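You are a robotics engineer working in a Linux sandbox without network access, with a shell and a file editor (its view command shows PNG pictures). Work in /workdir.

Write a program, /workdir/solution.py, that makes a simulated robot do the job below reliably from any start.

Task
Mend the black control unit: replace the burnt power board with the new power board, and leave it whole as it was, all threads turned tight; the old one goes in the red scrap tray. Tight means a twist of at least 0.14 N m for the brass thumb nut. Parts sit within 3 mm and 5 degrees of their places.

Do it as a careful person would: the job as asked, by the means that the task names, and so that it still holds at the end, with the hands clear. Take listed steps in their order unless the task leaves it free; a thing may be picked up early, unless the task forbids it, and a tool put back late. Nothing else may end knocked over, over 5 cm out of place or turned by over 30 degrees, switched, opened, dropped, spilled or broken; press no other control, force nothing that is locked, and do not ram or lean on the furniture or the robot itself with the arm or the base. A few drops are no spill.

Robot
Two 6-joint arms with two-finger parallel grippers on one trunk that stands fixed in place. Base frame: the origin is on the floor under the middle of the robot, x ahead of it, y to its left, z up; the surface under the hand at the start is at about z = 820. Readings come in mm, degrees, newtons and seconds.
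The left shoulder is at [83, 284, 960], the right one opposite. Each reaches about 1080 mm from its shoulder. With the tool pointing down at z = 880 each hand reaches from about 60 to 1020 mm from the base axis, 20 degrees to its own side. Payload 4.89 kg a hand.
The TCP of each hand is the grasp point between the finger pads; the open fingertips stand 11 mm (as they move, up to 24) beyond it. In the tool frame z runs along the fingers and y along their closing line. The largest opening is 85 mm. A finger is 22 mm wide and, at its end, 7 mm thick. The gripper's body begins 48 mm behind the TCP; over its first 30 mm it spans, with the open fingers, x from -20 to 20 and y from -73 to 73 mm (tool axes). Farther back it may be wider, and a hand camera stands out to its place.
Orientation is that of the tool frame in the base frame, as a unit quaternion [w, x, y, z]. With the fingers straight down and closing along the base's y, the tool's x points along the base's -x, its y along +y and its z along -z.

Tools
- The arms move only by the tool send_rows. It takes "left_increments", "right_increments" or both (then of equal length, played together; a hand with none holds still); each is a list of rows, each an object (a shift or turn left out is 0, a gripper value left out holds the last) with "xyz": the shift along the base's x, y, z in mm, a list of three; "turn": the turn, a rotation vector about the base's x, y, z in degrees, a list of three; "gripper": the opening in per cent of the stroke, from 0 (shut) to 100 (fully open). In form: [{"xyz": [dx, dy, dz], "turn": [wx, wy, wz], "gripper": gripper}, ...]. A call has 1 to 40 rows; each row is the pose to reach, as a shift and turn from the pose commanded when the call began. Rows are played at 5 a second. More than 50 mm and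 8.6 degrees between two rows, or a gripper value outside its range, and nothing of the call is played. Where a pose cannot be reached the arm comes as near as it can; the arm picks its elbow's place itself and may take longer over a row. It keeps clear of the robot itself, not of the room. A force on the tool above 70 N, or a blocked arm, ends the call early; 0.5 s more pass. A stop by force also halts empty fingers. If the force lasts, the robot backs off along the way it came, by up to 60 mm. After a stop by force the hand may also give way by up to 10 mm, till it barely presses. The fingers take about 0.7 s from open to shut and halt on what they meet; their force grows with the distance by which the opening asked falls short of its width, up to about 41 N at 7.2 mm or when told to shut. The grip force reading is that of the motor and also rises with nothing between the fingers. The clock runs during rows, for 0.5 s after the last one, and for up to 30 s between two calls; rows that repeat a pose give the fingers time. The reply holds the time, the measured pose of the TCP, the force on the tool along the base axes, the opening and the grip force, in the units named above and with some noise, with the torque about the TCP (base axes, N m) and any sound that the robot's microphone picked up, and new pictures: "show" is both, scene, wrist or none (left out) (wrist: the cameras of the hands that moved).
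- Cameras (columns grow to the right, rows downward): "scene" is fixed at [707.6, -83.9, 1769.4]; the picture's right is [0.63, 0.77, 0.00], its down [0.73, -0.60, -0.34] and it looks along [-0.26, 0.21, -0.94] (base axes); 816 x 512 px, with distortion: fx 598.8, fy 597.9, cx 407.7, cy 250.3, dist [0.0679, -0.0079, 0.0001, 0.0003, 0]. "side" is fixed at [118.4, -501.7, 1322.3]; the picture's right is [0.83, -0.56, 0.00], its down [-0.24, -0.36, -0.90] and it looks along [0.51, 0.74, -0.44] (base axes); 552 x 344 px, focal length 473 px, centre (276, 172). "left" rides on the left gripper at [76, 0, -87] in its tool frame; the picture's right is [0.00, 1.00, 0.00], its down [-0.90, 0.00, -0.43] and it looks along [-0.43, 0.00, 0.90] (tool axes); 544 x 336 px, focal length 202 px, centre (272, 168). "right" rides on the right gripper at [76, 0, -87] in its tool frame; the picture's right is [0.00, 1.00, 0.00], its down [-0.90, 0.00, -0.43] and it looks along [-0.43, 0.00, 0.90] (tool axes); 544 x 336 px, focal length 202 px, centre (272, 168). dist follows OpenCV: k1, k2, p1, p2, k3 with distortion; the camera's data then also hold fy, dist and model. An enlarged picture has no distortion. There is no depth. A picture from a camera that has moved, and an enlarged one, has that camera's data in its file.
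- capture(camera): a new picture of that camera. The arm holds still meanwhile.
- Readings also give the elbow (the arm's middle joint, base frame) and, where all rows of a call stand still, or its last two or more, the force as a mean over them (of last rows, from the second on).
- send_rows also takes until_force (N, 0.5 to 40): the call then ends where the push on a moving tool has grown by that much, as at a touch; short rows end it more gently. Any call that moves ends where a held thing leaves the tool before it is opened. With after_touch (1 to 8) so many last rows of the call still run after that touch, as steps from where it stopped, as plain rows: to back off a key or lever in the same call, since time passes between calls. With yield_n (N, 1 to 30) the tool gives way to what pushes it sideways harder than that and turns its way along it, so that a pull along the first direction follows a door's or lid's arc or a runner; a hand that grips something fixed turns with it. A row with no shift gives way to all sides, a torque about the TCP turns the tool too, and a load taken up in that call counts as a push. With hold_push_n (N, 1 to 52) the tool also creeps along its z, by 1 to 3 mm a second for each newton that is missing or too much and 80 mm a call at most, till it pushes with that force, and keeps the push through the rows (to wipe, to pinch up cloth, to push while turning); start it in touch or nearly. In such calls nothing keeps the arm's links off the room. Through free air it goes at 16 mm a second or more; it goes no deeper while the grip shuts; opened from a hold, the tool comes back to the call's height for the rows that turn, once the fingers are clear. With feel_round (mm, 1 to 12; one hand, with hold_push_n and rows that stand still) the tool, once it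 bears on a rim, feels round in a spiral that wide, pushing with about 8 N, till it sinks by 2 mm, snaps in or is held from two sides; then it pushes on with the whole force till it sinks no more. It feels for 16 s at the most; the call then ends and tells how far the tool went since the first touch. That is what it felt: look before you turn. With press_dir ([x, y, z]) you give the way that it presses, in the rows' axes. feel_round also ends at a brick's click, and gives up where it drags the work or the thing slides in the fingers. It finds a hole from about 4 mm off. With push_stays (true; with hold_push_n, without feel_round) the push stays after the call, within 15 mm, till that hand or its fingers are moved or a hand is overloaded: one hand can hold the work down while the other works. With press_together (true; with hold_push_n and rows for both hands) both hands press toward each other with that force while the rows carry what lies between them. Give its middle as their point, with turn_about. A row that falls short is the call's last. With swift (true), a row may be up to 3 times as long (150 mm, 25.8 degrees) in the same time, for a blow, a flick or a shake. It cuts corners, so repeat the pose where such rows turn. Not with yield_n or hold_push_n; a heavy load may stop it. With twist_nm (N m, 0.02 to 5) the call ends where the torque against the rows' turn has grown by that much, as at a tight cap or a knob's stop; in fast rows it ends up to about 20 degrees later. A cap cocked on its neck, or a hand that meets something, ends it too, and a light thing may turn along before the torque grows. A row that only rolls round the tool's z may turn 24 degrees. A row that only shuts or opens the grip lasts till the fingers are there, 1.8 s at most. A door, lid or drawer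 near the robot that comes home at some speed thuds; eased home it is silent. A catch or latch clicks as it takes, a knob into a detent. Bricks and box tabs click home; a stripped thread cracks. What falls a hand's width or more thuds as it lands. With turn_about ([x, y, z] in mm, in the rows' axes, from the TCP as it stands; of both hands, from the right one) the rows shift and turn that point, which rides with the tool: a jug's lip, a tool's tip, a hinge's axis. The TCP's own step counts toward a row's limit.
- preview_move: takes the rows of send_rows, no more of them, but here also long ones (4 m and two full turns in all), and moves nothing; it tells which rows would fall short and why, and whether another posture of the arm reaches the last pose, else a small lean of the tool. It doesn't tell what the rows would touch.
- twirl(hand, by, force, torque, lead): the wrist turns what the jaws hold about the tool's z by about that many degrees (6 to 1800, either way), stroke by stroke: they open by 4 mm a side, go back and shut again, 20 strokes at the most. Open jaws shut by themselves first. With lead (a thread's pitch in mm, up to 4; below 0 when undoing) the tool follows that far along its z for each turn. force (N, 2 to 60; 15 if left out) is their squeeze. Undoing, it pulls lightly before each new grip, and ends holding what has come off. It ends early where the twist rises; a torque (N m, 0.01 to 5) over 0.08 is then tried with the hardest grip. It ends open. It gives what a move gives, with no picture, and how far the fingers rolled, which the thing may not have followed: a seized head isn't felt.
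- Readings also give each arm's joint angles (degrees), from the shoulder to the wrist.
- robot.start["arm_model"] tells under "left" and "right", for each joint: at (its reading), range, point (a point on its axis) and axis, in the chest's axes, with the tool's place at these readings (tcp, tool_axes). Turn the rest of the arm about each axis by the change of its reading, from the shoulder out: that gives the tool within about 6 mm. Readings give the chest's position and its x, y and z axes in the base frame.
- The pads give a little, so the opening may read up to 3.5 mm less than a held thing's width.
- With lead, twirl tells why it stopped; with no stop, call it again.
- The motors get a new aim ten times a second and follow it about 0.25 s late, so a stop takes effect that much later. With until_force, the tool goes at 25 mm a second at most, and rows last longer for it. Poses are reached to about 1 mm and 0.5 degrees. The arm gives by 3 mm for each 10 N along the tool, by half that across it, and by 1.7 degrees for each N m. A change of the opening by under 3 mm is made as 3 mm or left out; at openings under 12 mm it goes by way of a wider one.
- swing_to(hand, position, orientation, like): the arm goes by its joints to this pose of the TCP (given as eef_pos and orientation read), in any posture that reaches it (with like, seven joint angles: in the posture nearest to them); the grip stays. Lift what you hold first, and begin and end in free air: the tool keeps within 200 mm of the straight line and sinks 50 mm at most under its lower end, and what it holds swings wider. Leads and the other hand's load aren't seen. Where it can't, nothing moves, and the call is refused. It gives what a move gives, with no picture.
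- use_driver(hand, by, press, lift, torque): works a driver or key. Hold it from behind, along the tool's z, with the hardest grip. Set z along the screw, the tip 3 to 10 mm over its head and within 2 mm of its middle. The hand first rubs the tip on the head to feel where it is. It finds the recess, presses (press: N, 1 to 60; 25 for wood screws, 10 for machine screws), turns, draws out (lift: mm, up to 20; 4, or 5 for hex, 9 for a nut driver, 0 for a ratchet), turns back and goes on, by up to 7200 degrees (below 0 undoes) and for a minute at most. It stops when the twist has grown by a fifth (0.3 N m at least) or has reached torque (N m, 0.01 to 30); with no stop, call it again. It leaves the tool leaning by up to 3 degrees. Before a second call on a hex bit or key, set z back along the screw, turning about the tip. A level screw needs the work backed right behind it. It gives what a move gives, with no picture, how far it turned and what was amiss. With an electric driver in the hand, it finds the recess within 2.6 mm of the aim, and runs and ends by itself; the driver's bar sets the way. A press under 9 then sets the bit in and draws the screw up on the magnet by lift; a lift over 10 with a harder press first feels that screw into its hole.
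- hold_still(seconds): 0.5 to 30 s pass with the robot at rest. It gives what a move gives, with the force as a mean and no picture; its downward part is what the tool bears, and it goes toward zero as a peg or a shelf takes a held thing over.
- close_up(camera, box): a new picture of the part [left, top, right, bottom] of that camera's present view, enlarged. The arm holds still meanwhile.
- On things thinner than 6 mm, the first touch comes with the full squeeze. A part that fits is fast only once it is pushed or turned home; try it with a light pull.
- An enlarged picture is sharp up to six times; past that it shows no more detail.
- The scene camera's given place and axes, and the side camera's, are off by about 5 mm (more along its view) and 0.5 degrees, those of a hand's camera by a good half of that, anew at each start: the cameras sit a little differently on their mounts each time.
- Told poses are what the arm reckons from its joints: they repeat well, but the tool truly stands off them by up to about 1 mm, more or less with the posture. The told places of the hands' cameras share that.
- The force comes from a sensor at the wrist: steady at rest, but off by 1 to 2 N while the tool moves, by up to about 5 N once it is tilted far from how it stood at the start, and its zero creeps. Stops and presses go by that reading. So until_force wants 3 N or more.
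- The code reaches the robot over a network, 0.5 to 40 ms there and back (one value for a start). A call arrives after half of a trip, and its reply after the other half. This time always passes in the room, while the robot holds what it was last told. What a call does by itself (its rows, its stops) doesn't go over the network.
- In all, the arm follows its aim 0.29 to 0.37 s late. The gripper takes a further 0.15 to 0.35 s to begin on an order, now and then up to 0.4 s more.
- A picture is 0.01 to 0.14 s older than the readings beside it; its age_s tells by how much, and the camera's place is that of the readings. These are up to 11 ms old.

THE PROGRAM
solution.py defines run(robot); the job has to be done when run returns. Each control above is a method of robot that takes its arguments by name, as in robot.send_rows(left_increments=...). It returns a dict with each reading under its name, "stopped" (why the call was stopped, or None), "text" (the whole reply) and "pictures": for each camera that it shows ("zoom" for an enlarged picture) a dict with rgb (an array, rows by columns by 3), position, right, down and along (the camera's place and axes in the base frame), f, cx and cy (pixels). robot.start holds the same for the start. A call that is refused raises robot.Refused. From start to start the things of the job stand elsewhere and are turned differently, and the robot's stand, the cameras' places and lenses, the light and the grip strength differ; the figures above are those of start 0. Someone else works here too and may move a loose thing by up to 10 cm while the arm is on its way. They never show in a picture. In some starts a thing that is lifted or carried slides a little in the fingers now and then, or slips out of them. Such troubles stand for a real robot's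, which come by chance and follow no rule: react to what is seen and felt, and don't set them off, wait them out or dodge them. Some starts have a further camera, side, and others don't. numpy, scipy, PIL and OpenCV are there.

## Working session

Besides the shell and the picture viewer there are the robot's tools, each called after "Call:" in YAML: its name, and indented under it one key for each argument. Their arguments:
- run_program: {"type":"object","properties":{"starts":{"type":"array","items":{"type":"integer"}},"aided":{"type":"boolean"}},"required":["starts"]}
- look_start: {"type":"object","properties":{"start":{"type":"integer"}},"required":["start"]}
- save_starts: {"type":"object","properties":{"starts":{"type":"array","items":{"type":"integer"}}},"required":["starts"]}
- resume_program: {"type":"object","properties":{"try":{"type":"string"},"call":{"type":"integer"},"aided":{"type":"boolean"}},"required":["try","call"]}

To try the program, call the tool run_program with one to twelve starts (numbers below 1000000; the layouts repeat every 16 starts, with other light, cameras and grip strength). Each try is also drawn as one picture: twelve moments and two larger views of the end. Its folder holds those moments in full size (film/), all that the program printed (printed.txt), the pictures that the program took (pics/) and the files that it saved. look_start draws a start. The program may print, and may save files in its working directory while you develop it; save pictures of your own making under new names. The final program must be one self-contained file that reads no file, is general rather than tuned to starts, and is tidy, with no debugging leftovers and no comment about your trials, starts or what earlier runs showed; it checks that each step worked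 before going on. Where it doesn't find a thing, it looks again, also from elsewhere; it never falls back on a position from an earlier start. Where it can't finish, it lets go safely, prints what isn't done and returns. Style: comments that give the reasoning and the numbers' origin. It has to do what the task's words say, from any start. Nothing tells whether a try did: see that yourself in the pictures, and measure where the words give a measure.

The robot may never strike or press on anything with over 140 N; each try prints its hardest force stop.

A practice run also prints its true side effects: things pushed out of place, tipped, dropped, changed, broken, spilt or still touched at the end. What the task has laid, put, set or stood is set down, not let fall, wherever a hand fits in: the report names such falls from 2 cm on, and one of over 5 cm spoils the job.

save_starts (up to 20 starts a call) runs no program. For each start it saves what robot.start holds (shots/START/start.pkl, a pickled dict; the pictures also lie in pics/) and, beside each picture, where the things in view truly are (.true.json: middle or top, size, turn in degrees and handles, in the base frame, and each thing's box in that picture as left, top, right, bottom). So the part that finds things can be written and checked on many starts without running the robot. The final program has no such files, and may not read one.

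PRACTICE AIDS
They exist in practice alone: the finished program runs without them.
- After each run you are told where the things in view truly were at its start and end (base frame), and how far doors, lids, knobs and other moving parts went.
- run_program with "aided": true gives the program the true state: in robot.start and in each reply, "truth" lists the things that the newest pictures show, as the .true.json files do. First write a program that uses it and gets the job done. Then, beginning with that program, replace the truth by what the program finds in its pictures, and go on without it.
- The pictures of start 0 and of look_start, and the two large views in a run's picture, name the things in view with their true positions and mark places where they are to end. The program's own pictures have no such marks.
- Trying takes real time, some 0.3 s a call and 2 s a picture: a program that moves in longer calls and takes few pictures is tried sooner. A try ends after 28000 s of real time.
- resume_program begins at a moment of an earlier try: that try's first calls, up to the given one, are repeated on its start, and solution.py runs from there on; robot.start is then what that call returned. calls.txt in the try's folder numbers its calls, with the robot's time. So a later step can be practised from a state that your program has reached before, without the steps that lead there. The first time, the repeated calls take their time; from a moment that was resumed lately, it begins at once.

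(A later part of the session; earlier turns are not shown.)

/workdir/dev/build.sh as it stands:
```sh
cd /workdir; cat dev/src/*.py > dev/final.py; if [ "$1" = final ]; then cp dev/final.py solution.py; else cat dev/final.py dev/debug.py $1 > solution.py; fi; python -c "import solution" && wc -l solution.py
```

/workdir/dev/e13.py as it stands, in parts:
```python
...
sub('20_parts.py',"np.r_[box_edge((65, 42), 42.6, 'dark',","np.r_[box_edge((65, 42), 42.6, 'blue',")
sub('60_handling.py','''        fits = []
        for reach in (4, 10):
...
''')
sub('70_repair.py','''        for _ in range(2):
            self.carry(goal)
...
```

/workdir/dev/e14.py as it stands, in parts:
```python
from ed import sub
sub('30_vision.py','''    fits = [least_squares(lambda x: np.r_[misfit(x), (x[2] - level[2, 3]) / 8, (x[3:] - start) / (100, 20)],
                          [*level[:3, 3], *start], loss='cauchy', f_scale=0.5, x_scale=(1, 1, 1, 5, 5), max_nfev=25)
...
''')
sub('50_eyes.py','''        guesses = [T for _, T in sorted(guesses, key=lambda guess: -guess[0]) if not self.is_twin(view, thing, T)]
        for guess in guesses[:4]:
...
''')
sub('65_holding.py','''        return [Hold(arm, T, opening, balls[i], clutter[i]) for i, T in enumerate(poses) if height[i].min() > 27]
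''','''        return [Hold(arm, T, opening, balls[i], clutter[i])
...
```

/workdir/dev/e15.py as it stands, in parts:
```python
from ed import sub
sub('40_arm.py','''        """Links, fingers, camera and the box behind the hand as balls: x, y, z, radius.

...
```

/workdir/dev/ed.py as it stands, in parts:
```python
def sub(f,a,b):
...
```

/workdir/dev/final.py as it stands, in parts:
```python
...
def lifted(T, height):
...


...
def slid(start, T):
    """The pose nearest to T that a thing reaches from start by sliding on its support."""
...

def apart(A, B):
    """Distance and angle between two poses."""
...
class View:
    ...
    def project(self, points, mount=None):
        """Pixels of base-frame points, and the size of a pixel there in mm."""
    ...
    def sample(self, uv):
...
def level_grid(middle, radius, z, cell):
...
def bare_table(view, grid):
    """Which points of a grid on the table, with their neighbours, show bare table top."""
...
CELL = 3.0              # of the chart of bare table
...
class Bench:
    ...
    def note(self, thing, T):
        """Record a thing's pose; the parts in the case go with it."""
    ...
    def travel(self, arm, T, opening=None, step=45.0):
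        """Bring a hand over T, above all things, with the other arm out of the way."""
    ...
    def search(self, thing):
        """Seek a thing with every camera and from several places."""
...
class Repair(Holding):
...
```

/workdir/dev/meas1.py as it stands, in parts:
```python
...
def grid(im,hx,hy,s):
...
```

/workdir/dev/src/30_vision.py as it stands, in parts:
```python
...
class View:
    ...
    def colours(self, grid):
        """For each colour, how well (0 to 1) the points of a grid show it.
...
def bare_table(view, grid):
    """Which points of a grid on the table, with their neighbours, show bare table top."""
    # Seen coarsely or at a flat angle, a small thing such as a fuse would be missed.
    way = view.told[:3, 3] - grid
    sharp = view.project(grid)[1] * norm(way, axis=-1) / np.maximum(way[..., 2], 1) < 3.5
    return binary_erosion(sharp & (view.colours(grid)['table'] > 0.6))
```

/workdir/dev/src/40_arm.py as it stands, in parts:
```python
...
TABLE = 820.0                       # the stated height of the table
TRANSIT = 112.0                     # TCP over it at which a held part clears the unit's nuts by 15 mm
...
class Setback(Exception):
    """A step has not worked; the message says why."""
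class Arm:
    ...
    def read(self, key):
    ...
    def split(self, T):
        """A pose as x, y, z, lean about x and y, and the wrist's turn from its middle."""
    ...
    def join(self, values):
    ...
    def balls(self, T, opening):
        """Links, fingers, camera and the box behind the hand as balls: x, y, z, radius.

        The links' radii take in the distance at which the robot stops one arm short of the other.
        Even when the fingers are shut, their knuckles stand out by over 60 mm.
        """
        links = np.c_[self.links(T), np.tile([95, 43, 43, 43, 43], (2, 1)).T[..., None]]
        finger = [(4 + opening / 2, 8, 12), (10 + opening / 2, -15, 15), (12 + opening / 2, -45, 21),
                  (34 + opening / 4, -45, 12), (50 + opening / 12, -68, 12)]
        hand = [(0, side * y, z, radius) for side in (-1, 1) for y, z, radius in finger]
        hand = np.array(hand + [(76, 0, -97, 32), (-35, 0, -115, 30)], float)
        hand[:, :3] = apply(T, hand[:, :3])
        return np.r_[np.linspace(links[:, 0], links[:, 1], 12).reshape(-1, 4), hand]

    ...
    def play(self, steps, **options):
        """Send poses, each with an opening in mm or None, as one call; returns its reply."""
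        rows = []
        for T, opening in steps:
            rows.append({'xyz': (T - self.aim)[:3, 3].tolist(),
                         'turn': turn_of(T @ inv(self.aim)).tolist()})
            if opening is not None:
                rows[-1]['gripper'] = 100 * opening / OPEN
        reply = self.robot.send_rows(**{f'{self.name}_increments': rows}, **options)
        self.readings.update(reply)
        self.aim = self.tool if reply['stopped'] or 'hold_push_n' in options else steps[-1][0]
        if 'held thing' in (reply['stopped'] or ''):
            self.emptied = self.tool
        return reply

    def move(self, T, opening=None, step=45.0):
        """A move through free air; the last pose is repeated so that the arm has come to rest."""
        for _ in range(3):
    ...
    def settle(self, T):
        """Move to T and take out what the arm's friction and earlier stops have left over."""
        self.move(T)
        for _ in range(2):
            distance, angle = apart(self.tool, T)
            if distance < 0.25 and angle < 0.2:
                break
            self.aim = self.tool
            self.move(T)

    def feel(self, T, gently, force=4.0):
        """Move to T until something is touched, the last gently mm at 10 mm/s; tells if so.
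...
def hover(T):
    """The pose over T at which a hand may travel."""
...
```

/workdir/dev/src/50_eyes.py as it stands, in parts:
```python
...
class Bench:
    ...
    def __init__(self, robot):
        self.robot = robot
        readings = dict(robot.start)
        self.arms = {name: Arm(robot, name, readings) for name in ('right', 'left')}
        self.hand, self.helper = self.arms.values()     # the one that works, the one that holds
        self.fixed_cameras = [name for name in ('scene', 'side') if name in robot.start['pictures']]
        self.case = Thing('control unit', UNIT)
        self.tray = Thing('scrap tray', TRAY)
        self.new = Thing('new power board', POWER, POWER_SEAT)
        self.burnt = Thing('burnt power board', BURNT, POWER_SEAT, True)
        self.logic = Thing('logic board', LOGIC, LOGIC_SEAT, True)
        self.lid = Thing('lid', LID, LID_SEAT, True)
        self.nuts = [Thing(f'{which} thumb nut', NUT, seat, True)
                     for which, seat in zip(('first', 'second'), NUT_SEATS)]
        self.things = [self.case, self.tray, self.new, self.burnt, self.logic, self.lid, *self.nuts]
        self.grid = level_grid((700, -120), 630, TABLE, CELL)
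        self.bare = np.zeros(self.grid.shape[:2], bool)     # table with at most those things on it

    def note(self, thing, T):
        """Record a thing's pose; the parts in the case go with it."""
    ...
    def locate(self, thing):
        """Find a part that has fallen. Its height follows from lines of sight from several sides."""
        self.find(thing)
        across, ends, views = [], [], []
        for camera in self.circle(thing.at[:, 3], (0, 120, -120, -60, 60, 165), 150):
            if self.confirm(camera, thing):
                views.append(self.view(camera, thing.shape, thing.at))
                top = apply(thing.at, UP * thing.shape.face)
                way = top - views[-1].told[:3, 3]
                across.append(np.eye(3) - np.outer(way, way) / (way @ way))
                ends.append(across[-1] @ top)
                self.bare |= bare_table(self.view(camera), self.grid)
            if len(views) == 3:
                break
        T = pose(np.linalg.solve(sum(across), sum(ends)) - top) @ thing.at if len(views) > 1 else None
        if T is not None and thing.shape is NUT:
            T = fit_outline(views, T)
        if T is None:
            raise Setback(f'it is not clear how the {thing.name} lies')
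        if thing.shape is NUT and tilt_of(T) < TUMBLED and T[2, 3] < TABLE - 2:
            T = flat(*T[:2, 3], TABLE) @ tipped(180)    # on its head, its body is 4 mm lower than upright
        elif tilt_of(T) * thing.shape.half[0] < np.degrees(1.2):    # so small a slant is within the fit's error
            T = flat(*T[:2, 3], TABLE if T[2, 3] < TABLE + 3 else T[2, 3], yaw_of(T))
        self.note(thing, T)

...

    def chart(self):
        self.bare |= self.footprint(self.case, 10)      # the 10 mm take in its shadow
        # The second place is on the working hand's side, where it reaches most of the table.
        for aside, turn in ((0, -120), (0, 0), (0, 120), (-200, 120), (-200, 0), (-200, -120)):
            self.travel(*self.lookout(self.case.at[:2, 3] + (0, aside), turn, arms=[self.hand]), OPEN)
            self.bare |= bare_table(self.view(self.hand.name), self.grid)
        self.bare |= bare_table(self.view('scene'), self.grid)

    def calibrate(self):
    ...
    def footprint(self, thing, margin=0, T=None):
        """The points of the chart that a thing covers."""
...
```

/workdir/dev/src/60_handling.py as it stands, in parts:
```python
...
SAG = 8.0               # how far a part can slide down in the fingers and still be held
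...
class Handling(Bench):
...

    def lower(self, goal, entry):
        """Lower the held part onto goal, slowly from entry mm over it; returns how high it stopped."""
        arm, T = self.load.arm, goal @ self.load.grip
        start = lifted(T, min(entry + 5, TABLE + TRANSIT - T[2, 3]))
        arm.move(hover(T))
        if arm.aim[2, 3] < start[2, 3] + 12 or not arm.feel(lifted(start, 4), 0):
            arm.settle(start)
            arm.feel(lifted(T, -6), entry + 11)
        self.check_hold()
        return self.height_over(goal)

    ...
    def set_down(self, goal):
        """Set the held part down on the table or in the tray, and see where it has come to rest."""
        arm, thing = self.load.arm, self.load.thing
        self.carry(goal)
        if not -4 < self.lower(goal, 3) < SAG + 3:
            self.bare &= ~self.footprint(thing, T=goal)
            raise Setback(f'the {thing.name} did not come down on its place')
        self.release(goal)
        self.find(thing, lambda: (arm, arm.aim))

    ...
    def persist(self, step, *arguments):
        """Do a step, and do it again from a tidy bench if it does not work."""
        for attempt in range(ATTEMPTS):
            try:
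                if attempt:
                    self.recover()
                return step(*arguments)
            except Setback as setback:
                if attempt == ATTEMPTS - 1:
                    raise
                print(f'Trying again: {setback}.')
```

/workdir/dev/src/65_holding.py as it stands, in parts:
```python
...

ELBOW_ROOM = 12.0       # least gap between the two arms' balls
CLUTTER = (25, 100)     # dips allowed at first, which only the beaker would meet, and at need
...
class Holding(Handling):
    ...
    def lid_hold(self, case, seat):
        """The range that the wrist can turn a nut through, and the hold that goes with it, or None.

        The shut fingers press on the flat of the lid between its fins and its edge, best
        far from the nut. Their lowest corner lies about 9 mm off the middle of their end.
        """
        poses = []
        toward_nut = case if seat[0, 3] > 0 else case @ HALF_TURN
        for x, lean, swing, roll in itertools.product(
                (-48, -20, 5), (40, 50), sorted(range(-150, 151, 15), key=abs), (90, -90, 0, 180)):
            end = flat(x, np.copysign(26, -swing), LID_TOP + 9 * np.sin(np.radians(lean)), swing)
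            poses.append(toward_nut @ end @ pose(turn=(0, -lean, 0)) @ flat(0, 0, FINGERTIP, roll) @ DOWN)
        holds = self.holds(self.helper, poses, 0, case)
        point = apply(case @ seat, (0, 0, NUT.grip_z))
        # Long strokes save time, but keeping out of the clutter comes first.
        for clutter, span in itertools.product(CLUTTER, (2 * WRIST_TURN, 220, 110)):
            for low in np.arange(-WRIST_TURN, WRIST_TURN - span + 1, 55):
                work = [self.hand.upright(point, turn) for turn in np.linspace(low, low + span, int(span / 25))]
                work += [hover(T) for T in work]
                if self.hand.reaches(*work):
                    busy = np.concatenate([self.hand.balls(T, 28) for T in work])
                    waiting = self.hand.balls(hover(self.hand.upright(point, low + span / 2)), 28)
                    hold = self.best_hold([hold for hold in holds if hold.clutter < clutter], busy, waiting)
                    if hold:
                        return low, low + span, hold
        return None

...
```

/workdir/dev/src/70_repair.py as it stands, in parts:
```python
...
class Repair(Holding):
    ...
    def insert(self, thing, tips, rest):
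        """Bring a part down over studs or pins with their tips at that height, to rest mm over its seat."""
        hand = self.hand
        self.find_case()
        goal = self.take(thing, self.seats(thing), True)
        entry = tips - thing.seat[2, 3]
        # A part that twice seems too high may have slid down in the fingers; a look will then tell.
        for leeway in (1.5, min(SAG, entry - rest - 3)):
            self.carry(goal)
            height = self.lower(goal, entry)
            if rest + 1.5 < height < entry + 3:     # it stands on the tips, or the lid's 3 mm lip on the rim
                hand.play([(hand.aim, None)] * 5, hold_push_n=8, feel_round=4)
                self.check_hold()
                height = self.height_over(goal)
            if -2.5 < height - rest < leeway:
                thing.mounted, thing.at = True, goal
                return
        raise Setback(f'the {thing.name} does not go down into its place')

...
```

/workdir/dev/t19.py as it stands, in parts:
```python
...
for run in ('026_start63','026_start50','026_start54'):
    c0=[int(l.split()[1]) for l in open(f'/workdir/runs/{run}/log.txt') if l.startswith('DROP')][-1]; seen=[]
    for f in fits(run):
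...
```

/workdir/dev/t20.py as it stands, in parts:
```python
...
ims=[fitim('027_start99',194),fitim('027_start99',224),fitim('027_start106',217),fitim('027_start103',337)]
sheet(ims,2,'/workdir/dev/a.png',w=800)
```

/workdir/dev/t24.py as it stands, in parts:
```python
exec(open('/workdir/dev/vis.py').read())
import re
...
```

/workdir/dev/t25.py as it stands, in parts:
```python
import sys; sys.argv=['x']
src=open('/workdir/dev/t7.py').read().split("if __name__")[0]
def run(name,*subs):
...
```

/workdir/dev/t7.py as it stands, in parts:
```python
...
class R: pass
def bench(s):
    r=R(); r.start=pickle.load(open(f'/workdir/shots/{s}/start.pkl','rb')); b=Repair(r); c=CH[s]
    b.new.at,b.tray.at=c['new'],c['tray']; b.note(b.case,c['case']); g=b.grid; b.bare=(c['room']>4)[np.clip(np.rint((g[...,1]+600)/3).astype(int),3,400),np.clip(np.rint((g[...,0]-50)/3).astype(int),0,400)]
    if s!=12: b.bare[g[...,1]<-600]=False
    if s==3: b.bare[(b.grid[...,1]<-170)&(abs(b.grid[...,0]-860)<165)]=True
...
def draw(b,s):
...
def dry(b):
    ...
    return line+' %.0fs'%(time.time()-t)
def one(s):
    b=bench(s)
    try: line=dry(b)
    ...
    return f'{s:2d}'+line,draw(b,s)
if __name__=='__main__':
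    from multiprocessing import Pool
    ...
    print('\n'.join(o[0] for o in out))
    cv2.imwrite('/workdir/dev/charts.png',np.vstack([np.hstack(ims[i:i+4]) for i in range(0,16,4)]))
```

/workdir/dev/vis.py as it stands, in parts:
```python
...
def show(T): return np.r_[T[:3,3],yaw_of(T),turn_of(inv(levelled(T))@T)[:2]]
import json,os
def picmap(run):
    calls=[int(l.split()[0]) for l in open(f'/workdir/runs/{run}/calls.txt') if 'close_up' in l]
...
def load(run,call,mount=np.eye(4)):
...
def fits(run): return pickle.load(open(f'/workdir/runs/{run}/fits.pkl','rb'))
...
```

```bash
cd /workdir; grep -B12 -A6 "SETBACK" runs/028_start114/log.txt | cut -c1-220 | sed 's/  */ /g'; echo; grep -B17 -A3 "lower new power board 7.8" runs/028_start123/log.txt | cut -c1-200 | sed 's/  */ /g'; echo;  grep -B4 -A3 -h "lower lid 2" runs/028_start1{12,26}/log.txt | cut -c1-220 | sed 's/  */ /g'
```

```text
163 t328.2 r unplug.lift.draw n6 [555.3 -64.6 892.5 -0.1 0.1 0.7] e [-0.2 0.2 0.2] 0.45 F [-0.2 0.2 -0.2] Mz -0.03 w 18.1 
164 t330.0 r unplug.lift.move n6 [555.1 -64.8 922.3 -0.1 0.1 0.7] e [-0.4 0. -0. ] 0.45 F [-0.4 0. 0.1] Mz -0.03 w 18.1 
165 t331.0 r lift.rise.move n2 [555.1 -64.6 932.5 -0.1 0.1 0.7] e [-0.4 0.2 0.5] 0.45 F [-0.3 0.4 0. ] Mz -0.03 w 18.1 
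 parking logic board right [727. 51. 820. 105. 0. 0.]
166 t333.4 r carry.travel.move n8 [726.3 51.3 932.1 -0.3 -0.4 79.9] e [-0.6 0. 0.1] 0.4 F [-0.8 -0.3 0.7] Mz 0.0 w 18.1 
 fit 167 set_down.carry.seeming_grip LOGIC q 0.78 [726.01 51.36 903.25 105.77 -0.01 -0.17] d [-0.09 0.05 -0.58 0.49 0.18 -0.62]
 slide logic board set_down.carry.g 0.42 [0.09 0.05 0.58] [-0.18 -0.62 -0.49]
168 t334.5 r g.lower.move n2 [726.3 51.2 931.8 -0.4 -0.3 79.9] e [-0.6 -0.1 -0.2] 0.41 F [-0.4 -0.3 0.4] Mz -0.01 w 18.1 
169 t338.5 r g.lower.feel n17 [726.7 51. 860.3 -0.4 -0.3 79.9] e [-0.2 -0.3 -0.4] 0.41 F [-0.3 -0.2 0.9] Mz 0.0 w 18.1 
170 t339.6 r lower.settle.move n2 [727. 51.4 859.3 -0.3 -0.5 79.7] e [0.1 0.1 2.6] 0.44 F [-1.1 0. 6.1] Mz -0.01 w 18.1 
171 t340.6 r lower.settle.move n2 [727.1 51.3 859.3 0.1 -0.5 79.8] e [0.2 0. 2.6] 0.44 F [-0.5 -0.6 9.2] Mz -0.02 w 18.1 
172 t341.6 r lower.settle.move n2 [727.5 51.7 859.1 -0.3 -0.4 79.7] e [0.6 0.4 2.4] 0.32 F [-1.7 -0.4 14.9] Mz -0.01 w 18.1 
SETBACK 172 the right arm did not get where it was sent (None)
173 t343.1 r let_go.rise.move n4 [726.4 51.2 924.3 -0.4 0.4 79.8] e [-1.1 -0.5 -7.7] 0.81 F [-0.4 -0.3 -0.1] Mz -0.03 w 18.1 
174 t344.1 r let_go.rise.move n2 [727.7 51.7 932.1 -0.2 -0. 79.7] e [0.2 0. 0.1] 0.36 F [-0.4 0.1 -0.2] Mz -0.03 w 18.1 
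 parking logic board right [727. 51. 820. 105. 0. 0.]
175 t345.3 r carry.travel.move n2 [726.8 51.3 932. -0.2 -0. 79.3] e [-0.1 0. 0. ] 0.32 F [-0.3 0.2 0.2] Mz -0.03 w 18.1 
 fit 176 set_down.carry.seeming_grip LOGIC q 0.78 [726.27 51.29 902.9 105.22 0.5 -0.35] d [-0.11 0.02 -0.58 0.53 0.41 -0.61]
 slide logic board set_down.carry.g 0.43 [0.11 0.02 0.58] [-0.41 -0.61 -0.53]

228 t433.5 r grasp.straddle.feel n15 [651.9 -23.7 869.3 -0.1 -0.3 -74.4] e [ 0.5 -0. -0.2] 0.34 F [ 0.6 0.3 -1.3] Mz 0.01 w 30.4 
229 t435.8 r grasp.straddle.feel n8 [651.9 -23.7 851.6 -0.1 -0.3 -74.4] e [ 0.5 -0. 0.1] 0.34 F [-0.1 0.6 -1.6] Mz 0.01 w 30.4 
230 t437.6 r grasp.clasp.set_fingers n2 [651.9 -23.7 851.6 -0.1 -0.3 -74.4] e [ 0.5 -0. 0.1] 0.34 F [ 0.3 0.6 -1.4] Mz 0.01 w 18.9 
 fit 231 grasp.clasp.seeming_grip POWER q 0.68 [652.38 -22.66 820.5 128.89 0.16 0.02] d [ 0.25 -0.18 0.19 0.26 0.12 0.02]
 slide new power board fetch.grasp.g 0.22 [ 0.25 0.18 -0.19] [ 0.12 -0.02 -0.26]
232 t439.6 r fetch.lift.draw n6 [651.8 -23.8 857.4 -0.1 -0.3 -74.4] e [ 0.4 -0.1 -0.1] 0.34 F [ 0.2 0.2 -2.6] Mz 0.0 w 18.9 
233 t441.5 r fetch.lift.move n6 [652. -23.8 887.7 -0.1 -0.3 -74.4] e [ 0.6 -0.1 0.2] 0.34 F [ 0.6 0. -2.8] Mz 0.0 w 18.9 
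234 t442.9 r lift.rise.move n3 [651.2 -24.1 931.9 -0.1 -0.3 -74.4] e [-0.2 -0.4 -0.1] 0.34 F [ 0.3 0.3 -3.2] Mz 0.0 w 18.9 
235 t445.6 r carry.travel.move n10 [ 632.8 -152.6 931.5 0.1 0.6 119.6] e [ 0.3 0.1 -0.5] 0.25 F [-0.2 0.9 -2.5] Mz 0.0 w 18.9 
 fit 236 insert.carry.seeming_grip POWER q 0.67 [ 633.6 -153.87 900.96 -47.37 -0.16 -0.09] d [ 0.37 -0.16 0.54 -0. -0.2 -0.28]
 slide new power board insert.carry.g 0.14 [ 0.37 0.16 -0.54] [-0.19 0.28 0.01]
237 t446.8 r g.lower.move n2 [ 632.8 -152.6 932. 0.1 0.6 119.6] e [0.3 0.1 0. ] 0.25 F [-0.1 1.1 -2.7] Mz 0.0 w 18.9 
238 t450.3 r g.lower.feel n14 [ 632.8 -152.5 873.4 0.1 0.6 119.6] e [ 0.3 0.2 -0.2] 0.25 F [-0.4 0.4 -1.5] Mz 0.0 w 18.9 
239 t451.5 r lower.settle.move n2 [ 632.8 -152.5 869.9 0.2 0.5 119.6] e [0.3 0.2 0.3] 0.23 F [ 0.2 0. -1.7] Mz 0.01 w 18.9 
240 t452.6 r lower.settle.move n2 [ 632.8 -152.5 869.9 0.1 0.6 119.6] e [0.3 0.2 0.3] 0.25 F [ 0.4 0.2 -1.4] Mz 0.0 w 18.9 
241 t453.7 r lower.settle.move n2 [ 631.6 -152.7 868.7 0.3 0. 119.6] e [-0.9 -0. -0.9] 0.33 F [ 0.2 0.2 -2.3] Mz 0.01 w 18.9 
242 t455.6 r g.lower.feel n12 [ 631.4 -153.2 863.4 0.3 0. 119.6] e [-1.1 -0.5 13.8] 0.33 F [-0.2 -0.2 -1.9] Mz 0.0 w 18.9 stopped in row 6 (right hand): the force on the tool changed 
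 lower new power board 7.8
243 t473.5 r persist.fit_loose.insert n5 [ 632.1 -153.8 855.5 0.4 -0. 118.6] e [ 0.7 -0.6 -7.9] 1.03 F [1.5 3.2 3.5] Mz 0.04 w 18.9 the right tool went since the first touch: [0.2, -0.7, -0.1
244 t476.1 r leave_seated.release.set_fingers n2 [ 632.1 -153.8 855.4 0.4 -0. 118.6] e [ 0. 0. -0.1] 0.0 F [ 0. 0.7 -1.8] Mz 0.01 w 30.8 
245 t477.8 r release.rise.move n5 [ 631.7 -154.6 929.6 0.3 -0.1 119.7] e [-0.4 -0.8 -2.4] 1.03 F [-0.5 0.3 -1.9] Mz -0.01 w 30.8 

337 t551.7 r lower.settle.move n2 [669.2 42.4 918.3 -0.1 0.1 -93. ] e [-0.1 -0.4 -0.1] 0.29 F [ 0.2 -0.4 -0.9] Mz 0.03 w 20.4 
338 t552.7 r lower.settle.move n2 [669.1 43.3 917.8 -0.6 -0. -93.6] e [-0.2 0.5 -0.6] 0.43 F [ 0.7 0. -0.8] Mz 0.02 w 20.4 
339 t553.7 r lower.settle.move n2 [670.3 42.5 918.9 0. -0.4 -93. ] e [ 1. -0.3 0.5] 0.49 F [ 0.6 -0.4 0.5] Mz 0.02 w 20.4 
340 t557.2 r g.lower.feel n17 [670. 42.6 897.2 0. -0.4 -93. ] e [ 0.7 -0.2 8.8] 0.49 F [-0.6 -0.1 1.8] Mz 0.0 w 20.4 stopped in row 15 (right hand): the force on the tool change 
 lower lid 2.8
341 t574.4 r persist.fit_loose.insert n5 [669.8 39.8 892.9 -0.3 -0.1 -93.1] e [-0.2 -2.8 -4.3] 0.54 F [ 2.4 -2.6 8.2] Mz -0.05 w 20.4 the right tool went since the first touch: [0.1, -2.9, -3.5]
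342 t576.5 r leave_seated.release.set_fingers n2 [669.8 39.8 892.9 -0.3 -0.1 -93.1] e [0. 0. 0.] 0.0 F [ 1.1 -0.3 1.1] Mz 0.03 w 31.6 
343 t577.7 r release.rise.move n3 [668.4 40.4 929.6 -0.3 0.3 -92.7] e [-1.4 0.6 -2.4] 0.66 F [0.5 0.1 0.5] Mz 0.0 w 31.6 
--
283 t483.4 r lower.settle.move n2 [604.5 -5. 918. -0. 0.3 115.8] e [-0.3 0.1 -0.3] 0.22 F [ 0. -0.2 -1.1] Mz 0.0 w 20.3 
284 t484.4 r lower.settle.move n2 [604.6 -5.1 918.3 -0.6 0.1 115.9] e [-0.2 0. 0. ] 0.44 F [ 0. -0.1 -0.7] Mz 0.0 w 20.3 
285 t485.5 r lower.settle.move n2 [605.3 -5. 918.6 0.1 -0.1 115.9] e [0.5 0.1 0.3] 0.31 F [ 0.5 -0.1 -0.5] Mz 0.0 w 20.3 
286 t488.7 r g.lower.feel n17 [605.4 -4.6 896.9 0.2 -0.2 115.9] e [0.6 0.5 8.6] 0.42 F [-0.1 -1.1 0.8] Mz 0.02 w 20.3 stopped in row 14 (right hand): the force on the tool change 
 lower lid 2.6
287 t506.0 r persist.fit_loose.insert n5 [606.7 -2.4 893.3 -0.9 0.6 115.7] e [ 1.3 2.2 -3.6] 1.31 F [-3.5 -0.1 6.3] Mz -0.03 w 20.3 the right tool went since the first touch: [1.4, 2.3, -3.4]
288 t508.3 r leave_seated.release.set_fingers n2 [606.8 -2.5 893.3 -0.9 0.6 115.8] e [ 0.1 -0.1 0. ] 0.11 F [0.2 0. 0.3] Mz -0.01 w 31.7 
289 t509.5 r release.rise.move n3 [608. -2. 929.5 -0.9 0.6 115.8] e [ 1.3 0.4 -2.5] 0.11 F [ 0.4 0.2 -0.3] Mz -0.01 w 31.7 
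```

```bash
cd /workdir; grep -A22 "^175 " runs/028_start114/log.txt | cut -c1-190 | sed 's/  */ /g' | grep -E "fit|lower |slide"; grep -E "LOGIC|lower logic" runs/028_start114/log.txt | cut -c1-190 | sed 's/  */ /g' | tail -6; sed -n 1,18p runs/028_start114/log.txt | cut -c1-120 | sed 's/  */ /g' | grep chart; cat > dev/t26.py <<'E'
exec(open('/workdir/dev/vis.py').read())
run=sys.argv[1]; mid=tuple(map(float,sys.argv[2:4]))
g=level_grid((700,-120),630,TABLE,CELL); fine=level_grid(mid,90,TABLE,0.5); ims=[];ims2=[]
calls=[c for c in picmap(run) if 9<c<=22]; print(calls)
tot=np.zeros(g.shape[:2],bool)
def up(b): 
    cells=np.rint((fine[...,1::-1]-g[0,0,1::-1])/CELL).astype(int); return b[cells[...,0],cells[...,1]]
for c in calls[-7:]:
    v=load(run,c); b=bare_table(v,g); tot|=b
    im=v.sample(v.project(fine)[0])[:,:,::-1].astype(np.uint8).copy(); m=im.copy(); m[~up(b)]//=3
    cv2.putText(im,str(c),(5,25),0,.8,(0,0,255),2); ims.append(np.vstack([im,m]))
t=np.repeat(np.uint8(up(tot)*200)[...,None],3,2); ims.append(np.vstack([t,t*0]))
cv2.imwrite('/workdir/dev/a.png',cv2.resize(np.hstack(ims),None,fx=.62,fy=.62,interpolation=cv2.INTER_AREA))
E
python dev/t26.py 028_start114 745 55
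```

```text
 fit 176 set_down.carry.seeming_grip LOGIC q 0.78 [726.27 51.29 902.9 105.22 0.5 -0.35] d [-0.11 0.02 -0.58 0.53 0.41 -0.61]
 slide logic board set_down.carry.g 0.43 [0.11 0.02 0.58] [-0.41 -0.61 -0.53]
 lower logic board 10.1
 fit 187 set_down.find.confirm LOGIC q 0.28 [729.8 55.08 820.34 102.95 -0. 0. ] d [ 3.22 -3.76 0.34 -2.05 -0. 0. ]
 fit 187 set_down.find.confirm LOGIC q 1.00 [729.12 53.95 827.81 102.9 -15.66 -0.22] d [ 2.3 -2.81 7.81 -2.1 -15.66 -0.22]
 fit 189 set_down.find.confirm LOGIC q 1.00 [729.13 53.98 827.82 102.89 -15.67 -0.22] d [ 0.03 -0.01 0.01 -0. -0. 0. ]
 fit 191 find_case.find.confirm CASE q 0.94 [554.66 -63.81 819.97 23.73 0. -0. ] d [-0.34 1.24 -0.03 0.49 0. -0. ]
 fit 193 scrap.find.confirm TRAY q 1.00 [501.76 98.85 819.86 134.97 -0. -0. ] d [-3.3 7.54 -0.14 0.14 -0. -0. ]
 fit 189 set_down.find.confirm LOGIC q 1.00 [729.13 53.98 827.82 102.89 -15.67 -0.22] d [ 0.03 -0.01 0.01 -0. -0. 0. ]
 fit 267 fetch.find.confirm LOGIC q 1.00 [729.1 53.83 828.02 102.87 -15.66 -0.24] d [-0.14 0. 0.22 -0.03 0. -0.01]
 fit 272 grasp.clasp.seeming_grip LOGIC q 0.72 [728.57 53.68 828.13 102.82 -15.05 -0.26] d [-0.37 0.06 0.24 0.05 0.68 0.02]
 fit 277 insert.carry.seeming_grip LOGIC q 0.70 [553.28 -64.25 904.31 23.27 0.41 0.38] d [-0.21 0.06 0.43 0.04 -0.24 0.37]
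 lower logic board 0.7
 fit 292 fit_logic.leave_seated.confirm LOGIC q 0.83 [553.7 -64.62 847.71 23.46 0. 0.02] d [-0.54 -0.42 0.11 -0.15 0. 0.02]
 10 t9.1 r chart.travel.move n7 [ 559.5 -64.4 1030.4 -0.1 0.1 -120. ] e [0.2 0.3 0.4] 0.11 F [ 0.3 -0.2 0.1] Mz -
 12 t11.2 r chart.travel.move n7 [ 559.5 -64.5 1030.4 0.1 -0.1 -0.1] e [0.2 0.2 0.4] 0.17 F [0. 0.1 0. ] Mz 0.0
 14 t13.3 r chart.travel.move n7 [ 559.5 -64.5 1030.3 0.3 -0.1 119.9] e [0.2 0.2 0.3] 0.36 F [ 0. 0. -0.1] Mz 
 16 t15.3 r chart.travel.move n6 [ 559.3 -264.5 1029.7 0.2 -0.1 119.8] e [-0. 0.2 -0.3] 0.27 F [0.2 0.3 0.4] Mz 
 18 t17.4 r chart.travel.move n7 [ 559.2 -264.6 1029.8 0.1 -0.1 -0. ] e [-0.1 0.1 -0.2] 0.16 F [-0.2 0.2 -0.1] 
 20 t19.5 r chart.travel.move n7 [ 559.2 -264.8 1029.9 -0.1 0.1 -119.9] e [-0.1 -0.1 -0.1] 0.16 F [-0.1 0.1 0.3] 
[11, 13, 15, 17, 19, 21, 22]
```

View /workdir/dev/a.png

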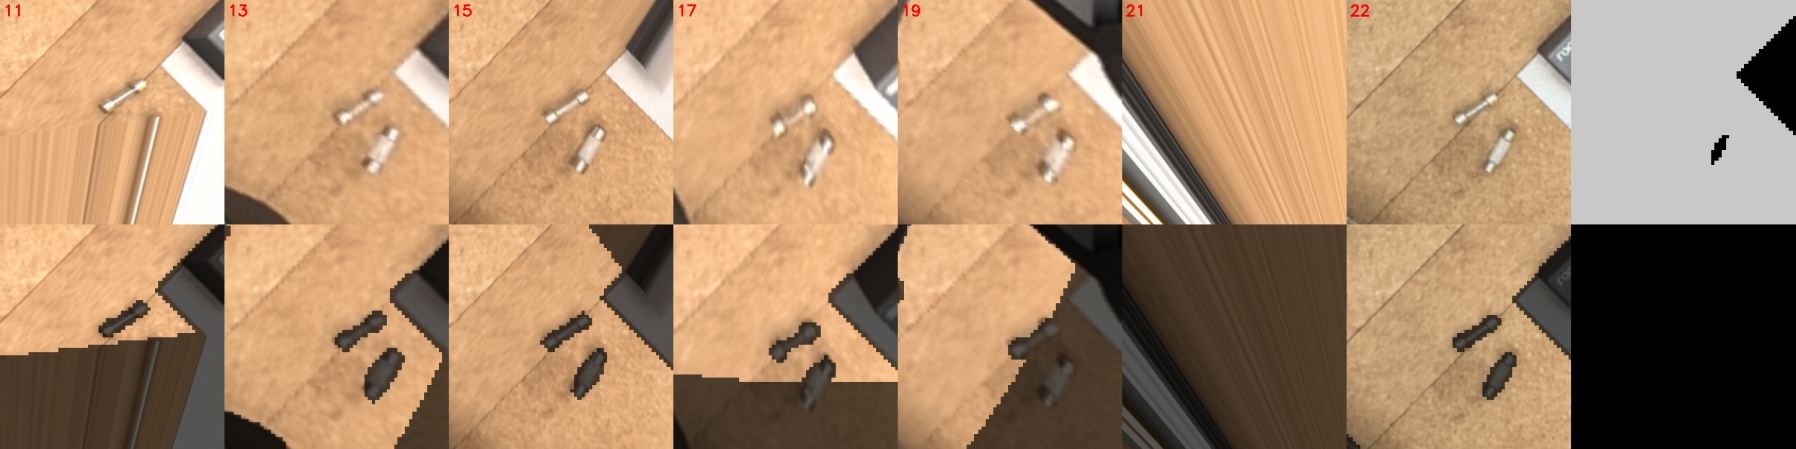

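```bash
cd /workdir/dev; cat > t27.py <<'E'
import glob,re,numpy as np
np.set_printoptions(precision=2,suppress=True,linewidth=170)
rows=[]
for d in sorted(glob.glob('/workdir/runs/02[5-8]_*')):
    L=[l for l in open(d+'/log.txt') if re.match(r'\s*\d+ t',l)]; cur=[]; prev=None
    for l in L:
        f=l.split(); m=re.search(r' e \[(.*?)\] ([\d.]+)',l); e=np.r_[np.array(m.group(1).split(),float),float(m.group(2))]
        if 'settle' in f[3]:
            if not cur: cur=[prev]
            cur.append(e)
        elif cur:
            if 'feel' in f[3] and len(cur)==4: rows.append(cur+[e])
            cur=[]
        prev=e
a=np.array(rows); xy=np.hypot(a[...,0],a[...,1]); print(len(a))
print('before, s1, s2, s3, end');print('xy mean',xy.mean(0),'p90',np.percentile(xy,90,axis=0)); print('ang',a[...,3].mean(0),np.percentile(a[...,3],90,axis=0))
print('corr s3-end',np.corrcoef(a[:,3,:2].ravel(),a[:,4,:2].ravel())[0,1], 'sd of change',(a[:,4,:2]-a[:,3,:2]).std())
for i in (1,2): print('corr',i,i+1,np.corrcoef(a[:,i,:2].ravel(),a[:,i+1,:2].ravel())[0,1])
for lo,hi in ((0,.4),(.4,.6),(.6,.9),(.9,3)):
    k=(xy[:,3]>=lo)&(xy[:,3]<hi); print(lo,hi,k.sum(),xy[k,4].mean().round(2),np.percentile(xy[k,4],90).round(2))
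E
python t27.py
```

```text
206
before, s1, s2, s3, end
xy mean [0.47 0.49 0.48 0.54 0.53] p90 [0.81 0.81 0.82 0.9  0.9 ]
ang [0.35 0.35 0.31 0.32 0.29] [0.54 0.54 0.46 0.49 0.46]
corr s3-end 0.7398624274006202 sd of change 0.3004586739340371
corr 1 2 -0.3271300017956594
corr 2 3 -0.5296228339457296
0 0.4 63 0.37 0.57
0.4 0.6 57 0.49 0.75
0.6 0.9 63 0.64 0.97
0.9 3 23 0.73 1.03
```

```bash
cd /workdir/dev; cat > e16.py <<'E'
from ed import sub
sub('30_vision.py','''    return binary_erosion(sharp & (view.colours(grid)['table'] > 0.6))
''','''    return binary_erosion(sharp & (view.colours(grid)['table'] > 0.6))


def islands(bare, largest):
    """The patches of fewer than that many points that lie amid bare table."""
    patches = label(~bare)[0]
    return ~bare & (np.bincount(patches.ravel())[patches] < largest)
''')
sub('50_eyes.py','''        self.bare = np.zeros(self.grid.shape[:2], bool)     # table with at most those things on it
''','''        self.bare = np.zeros(self.grid.shape[:2], bool)     # table with at most those things on it
        self.specks = np.zeros_like(self.bare)              # where small things of other jobs may lie
''')
sub('50_eyes.py','''                self.bare |= bare_table(self.view(camera), self.grid)
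''','''                self.bare |= bare_table(self.view(camera), self.grid) & ~self.specks
''')
sub('50_eyes.py','''    def chart(self):
        self.bare |= self.footprint(self.case, 10)      # the 10 mm take in its shadow
''','''    def chart(self):
        """Table is bare where any view shows it so, for the others may be hidden there.

        But the cameras' errors shift a thing such as a fuse by its own width from view
        to view, so whatever is smaller than 40 mm square counts wherever it was seen.
        """
        views = []
''')
sub('50_eyes.py','''            self.bare |= bare_table(self.view(self.hand.name), self.grid)
        self.bare |= bare_table(self.view('scene'), self.grid)
''','''            views.append(self.view(self.hand.name))
        for view in (*views, self.view('scene')):
            bare = bare_table(view, self.grid)
            self.bare |= bare
            self.specks |= islands(bare, (40 / CELL) ** 2)
        self.bare = self.bare & ~self.specks | self.footprint(self.case, 10)    # 10 mm take in its shadow
''')
sub('40_arm.py','''        """Move to T and take out what the arm's friction and earlier stops have left over."""
        self.move(T)
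        for _ in range(2):
            distance, angle = apart(self.tool, T)
            if distance < 0.25 and angle < 0.2:
                break
            self.aim = self.tool
            self.move(T)
''','''        """Aim anew until the tool stands within 0.4 mm and degrees of the upright line through T.

        About half of a miss is lasting; the rest comes by chance with each move.
        """
        for _ in range(6):
            if norm((self.tool - T)[:2, 3]) < 0.4 and apart(self.tool, T)[1] < 0.4:
                break
            self.aim = self.join((self.split(self.aim) + self.split(self.tool)) / 2)
            self.move(T)
''')
sub('40_arm.py','np.tile([95, 43, 43, 43, 43], (2, 1))','np.tile([97, 45, 45, 45, 43], (2, 1))')
sub('65_holding.py','ELBOW_ROOM = 12.0       # least','ELBOW_ROOM = 8.0        # least')
sub('65_holding.py','''for turn in np.linspace(low, low + span, int(span / 25))]''','''for turn in np.linspace(low, low + span, int(span / 15))]''')
sub('60_handling.py','''    def lower(self, goal, entry):
        """Lower the held part onto goal, slowly from entry mm over it; returns how high it stopped."""
        arm, T = self.load.arm, goal @ self.load.grip
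        start = lifted(T, min(entry + 5, TABLE + TRANSIT - T[2, 3]))
        arm.move(hover(T))
        if arm.aim[2, 3] < start[2, 3] + 12 or not arm.feel(lifted(start, 4), 0):
            arm.settle(start)
            arm.feel(lifted(T, -6), entry + 11)
''','''    def lower(self, goal, entry, exact=False):
        """Lower the held part onto goal, slowly from entry mm over it; returns how high it stopped."""
        arm, T = self.load.arm, goal @ self.load.grip
        start = lifted(T, min(entry + 5, TABLE + TRANSIT - T[2, 3]))
        arm.move(hover(T))
        if arm.aim[2, 3] < start[2, 3] + 1 or not arm.feel(start, 0):
            if exact:
                arm.settle(start)
            arm.feel(lifted(T, -6), entry + 11)
''')
sub('60_handling.py','''        if not -4 < self.lower(goal, 3) < SAG + 3:
''','''        # A part that the camera could not follow may hang lower than is thought.
        if not -4 < self.lower(goal, 7) < SAG + 3 * (self.load.seeming is None):
''')
sub('70_repair.py','height = self.lower(goal, entry)','height = self.lower(goal, entry, exact=True)')
sub('60_handling.py','''            except Setback as setback:
                if attempt''','''            except (Setback, self.robot.Refused) as setback:
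                if attempt''')
sub('40_arm.py','''        """Send poses, each with an opening in mm or None, as one call; returns its reply."""''',
'''        """Send poses, each with an opening in mm or None, as one call; returns its reply.

        Only a call with options may end early without that being a setback.
        """''')
sub('40_arm.py','''            self.emptied = self.tool
        return reply
''','''            self.emptied = self.tool
        elif reply['stopped'] and not options:
            raise Setback(f'the {self.name} arm was stopped ({reply["stopped"]})')
        return reply
''')
E
python e16.py; grep -n "\.play(" src/*.py | cut -c1-150; grep -h -o "stopped in row [0-9]* ([a-z]* hand): .\{0,60\}" ../runs/02*/log.txt | sed 's/row [0-9]*//' | cut -c1-75 | sort | uniq -c
```

```text
src/40_arm.py:136:            reply = self.play(steps[:40], swift=True)
src/40_arm.py:164:        return bool(self.play([(P, None) for P in poses + [T]], until_force=force)['stopped'])
src/40_arm.py:167:        self.play([(self.aim, opening), (self.aim, None)])
src/60_handling.py:230:        reply = arm.play([(pose(middle + UP * height * s, slant * s) @ pose(-middle) @ start, None)
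src/65_holding.py:131:                    arm.play([(lifted(arm.aim, -0.3 * missing * share), None) for share in (0.5, 1, 1)])
src/70_repair.py:133:                hand.play(steps + self.rolls(point, low, high, travel))
src/70_repair.py:191:                hand.play([(hand.aim, None)] * 5, hold_push_n=8, feel_round=4)
src/70_repair.py:225:            snapped = 'snap' in hand.play([(lifted(hand.aim, -depth), None) for depth in (1, 2, 2)])['text']
src/70_repair.py:242:            hand.play([(hand.upright(point, turn), None)] * 2)
src/70_repair.py:260:                    hand.play(self.regrip(point, turn, high, 17) + [(hand.upright(pushed, high), None)]
src/70_repair.py:263:                hand.play(self.regrip(point, turn, high, None) + [(hand.upright(point, high), None)])
    102 stopped in  (left hand): the force on the tool changed 
     24 stopped in  (left hand): the force on the tool changed  
      2 stopped in  (left hand): the held thing left the tool;  
      1 stopped in  (left hand): the held thing left the tool;  heard: pop
      6 stopped in  (right hand): it sank and bears again, or i the right tool went
     86 stopped in  (right hand): the force on the tool change 
      1 stopped in  (right hand): the force on the tool change heard: thud
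    192 stopped in  (right hand): the force on the tool changed 
      1 stopped in  (right hand): the force on the tool passed stops so far: 1, the
      7 stopped in  (right hand): the held thing left the tool; 
```

```bash
cd /workdir/dev; sh build.sh; cat > t28.py <<'E'
import sys,glob,re,json,os
exec(open('/workdir/dev/t7.py').read().split("def one(s)")[0])
exec("import json,os\n"+open('/workdir/dev/vis.py').read().split("import json,os")[1])
def bench2(run,veto):
    s=int(run.split('start')[1])%16
    r=R(); r.start=pickle.load(open(f'/workdir/shots/{s}/start.pkl','rb')); b=Repair(r)
    L=open(f'/workdir/runs/{run}/log.txt').read().split('STEP')[1].split('\n')
    calls=[int(l.split()[0])+1 for l in L if 'chart.travel.move' in l]; pm=picmap(run); calls=[c for c in calls if c in pm]; calls.append(calls[-1]+1)
    F=[f for f in fits(run) if f['calls'][0]<calls[0]]
    def last(n): T=[f for f in F if f['shape']==n and f['q']>.5][-1]; return slid(T['guess'],T['T'])
    b.new.at,b.tray.at=last('POWER'),last('TRAY'); b.note(b.case,last('UNIT'))
    for t in (b.case,b.new,b.tray): b.bare|=b.footprint(t,10)
    for c in calls:
        bare=bare_table(load(run,c),b.grid); b.bare|=bare
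        if veto: b.specks|=islands(bare,(40/CELL)**2)
    old=b.bare.copy(); b.bare=b.bare&~b.specks|b.footprint(b.case,10); b.lost=old&~b.bare
    return s,b
def one(run):
    s,b=bench2(run,True)
    try: line=dry(b)
    except Exception as e: line=repr(e)
    im=draw(b,s); im[b.lost[50:350,54:354][::-1]]=(255,0,255)
    return s,f'{s:2d}'+line,im
if __name__=='__main__':
    from multiprocessing import Pool
    runs=[d.split('/')[-1] for p in sys.argv[1:] for d in sorted(glob.glob(f'/workdir/runs/{p}_*'))]
    out=sorted(Pool(2).map(one,runs),key=lambda o:o[0]); ims=[o[2] for o in out]
    print('\n'.join(o[1] for o in out))
    while len(ims)%4: ims.append(ims[0]*0)
    cv2.imwrite('/workdir/dev/charts.png',np.vstack([np.hstack(ims[i:i+4]) for i in range(0,len(ims),4)]))
E
OMP_NUM_THREADS=1 python t28.py 027 028 | cut -c1-200
```

```text
1885 solution.py
 0 rim r l50 w2 c 0 | 332 l40 w2 c 0 | 220 l40 w3 c 0 r0:141 r0:138 r0:263 r0:160 | r0 | r0 16s
 1 rim r l50 w2 c 3 | 332 l40 w2 c 0 | 220 l40 w2 c 0 r0:135 r0:139 r0:171 r0:132 | r0 | r0 13s
 2 rim r l50 w2 c 0 | 332 l50 w2 c 6 | 332 l40 w2 c 0 r0:141 r0:198 r0:201 r0:141 | r0 | r0 11s
 3 rim r l50 w2 c 0 | 332 l40 w2 c 0 | 110 l50 w2 c37 r0:138 r0:379 r0:286 r0:179 | l12 | viar12 r0 12s
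 4 rim r l50 w2 c16 | 332 l40 w2 c 0 | 332 l50 w2 c 0 r0:134 r0:117 r0:171 r0:137 | r0 | r0 12s
 5 rim l l50 w3 c 0 | 332 l40 w2 c 0 | 332 l40 w2 c 0 r0:136 r0:219 r0:195 l0:138 | r0 | r0 11s
 6 rim r l50 w2 c 7 | 332 l40 w2 c 0 | 220 l50 w2 c59 r0:152 r0:125 r0:172 r0:119 | r0 | r0 21s
 7 rim r l50 w2 c 0 | 332 l40 w2 c 0 | 332 l50 w2 c16 r0:99 r0:128 r0:171 r0:146 | r0 | r0 8s
 8 rim r l50 w2 c 1 | 332 l40 w2 c 0 | 220 l40 w2 c 3 r0:127 r0:133 r0:188 r0:142 | r0 | r0 9s
 9 rim r l50 w2 c 0 | 332 l40 w2 c 0 | 332 l50 w3 c 0 r0:132 r0:127 r0:171 r0:120 | r0 | r0 8s
10 rim r l50 w2 c15 | 332 l40 w2 c 0 | 332 l50 w2 c 0 r0:135 r0:188 r0:171 r0:136 | r0 | r0 12s
11 rim r l50 w2 c17 | 332 l40 w2 c 0 | 220 l50 w2 c 0 r0:166 r0:147 r0:169 r0:148 | r0 | r0 10s
12 MOVE r0 by 21 27 back r0 rim r l50 w2 c 0 | 332 l40 w2 c 0 | 110 l50 w2 c16 r0:369 r0:375 r0:270 r0:153 | viar0 l0 | viar25 r0 7s
13 rim r l50 w2 c13 | 332 l40 w2 c 0 | 220 l50 w2 c16 r0:222 r0:179 r0:200 r0:150 | r0 | r0 11s
14 rim r l50 w2 c17 | 332 l40 w2 c 0 | 332 l50 w2 c 0 r0:131 r0:134 r0:171 r0:120 | r0 | r0 12s
15 rim l l50 w2 c65 | 332 l40 w2 c 0 | 332 l50 w2 c 0 r0:128 r0:211 r0:131 l0:144 | r0 | r0 9s
```

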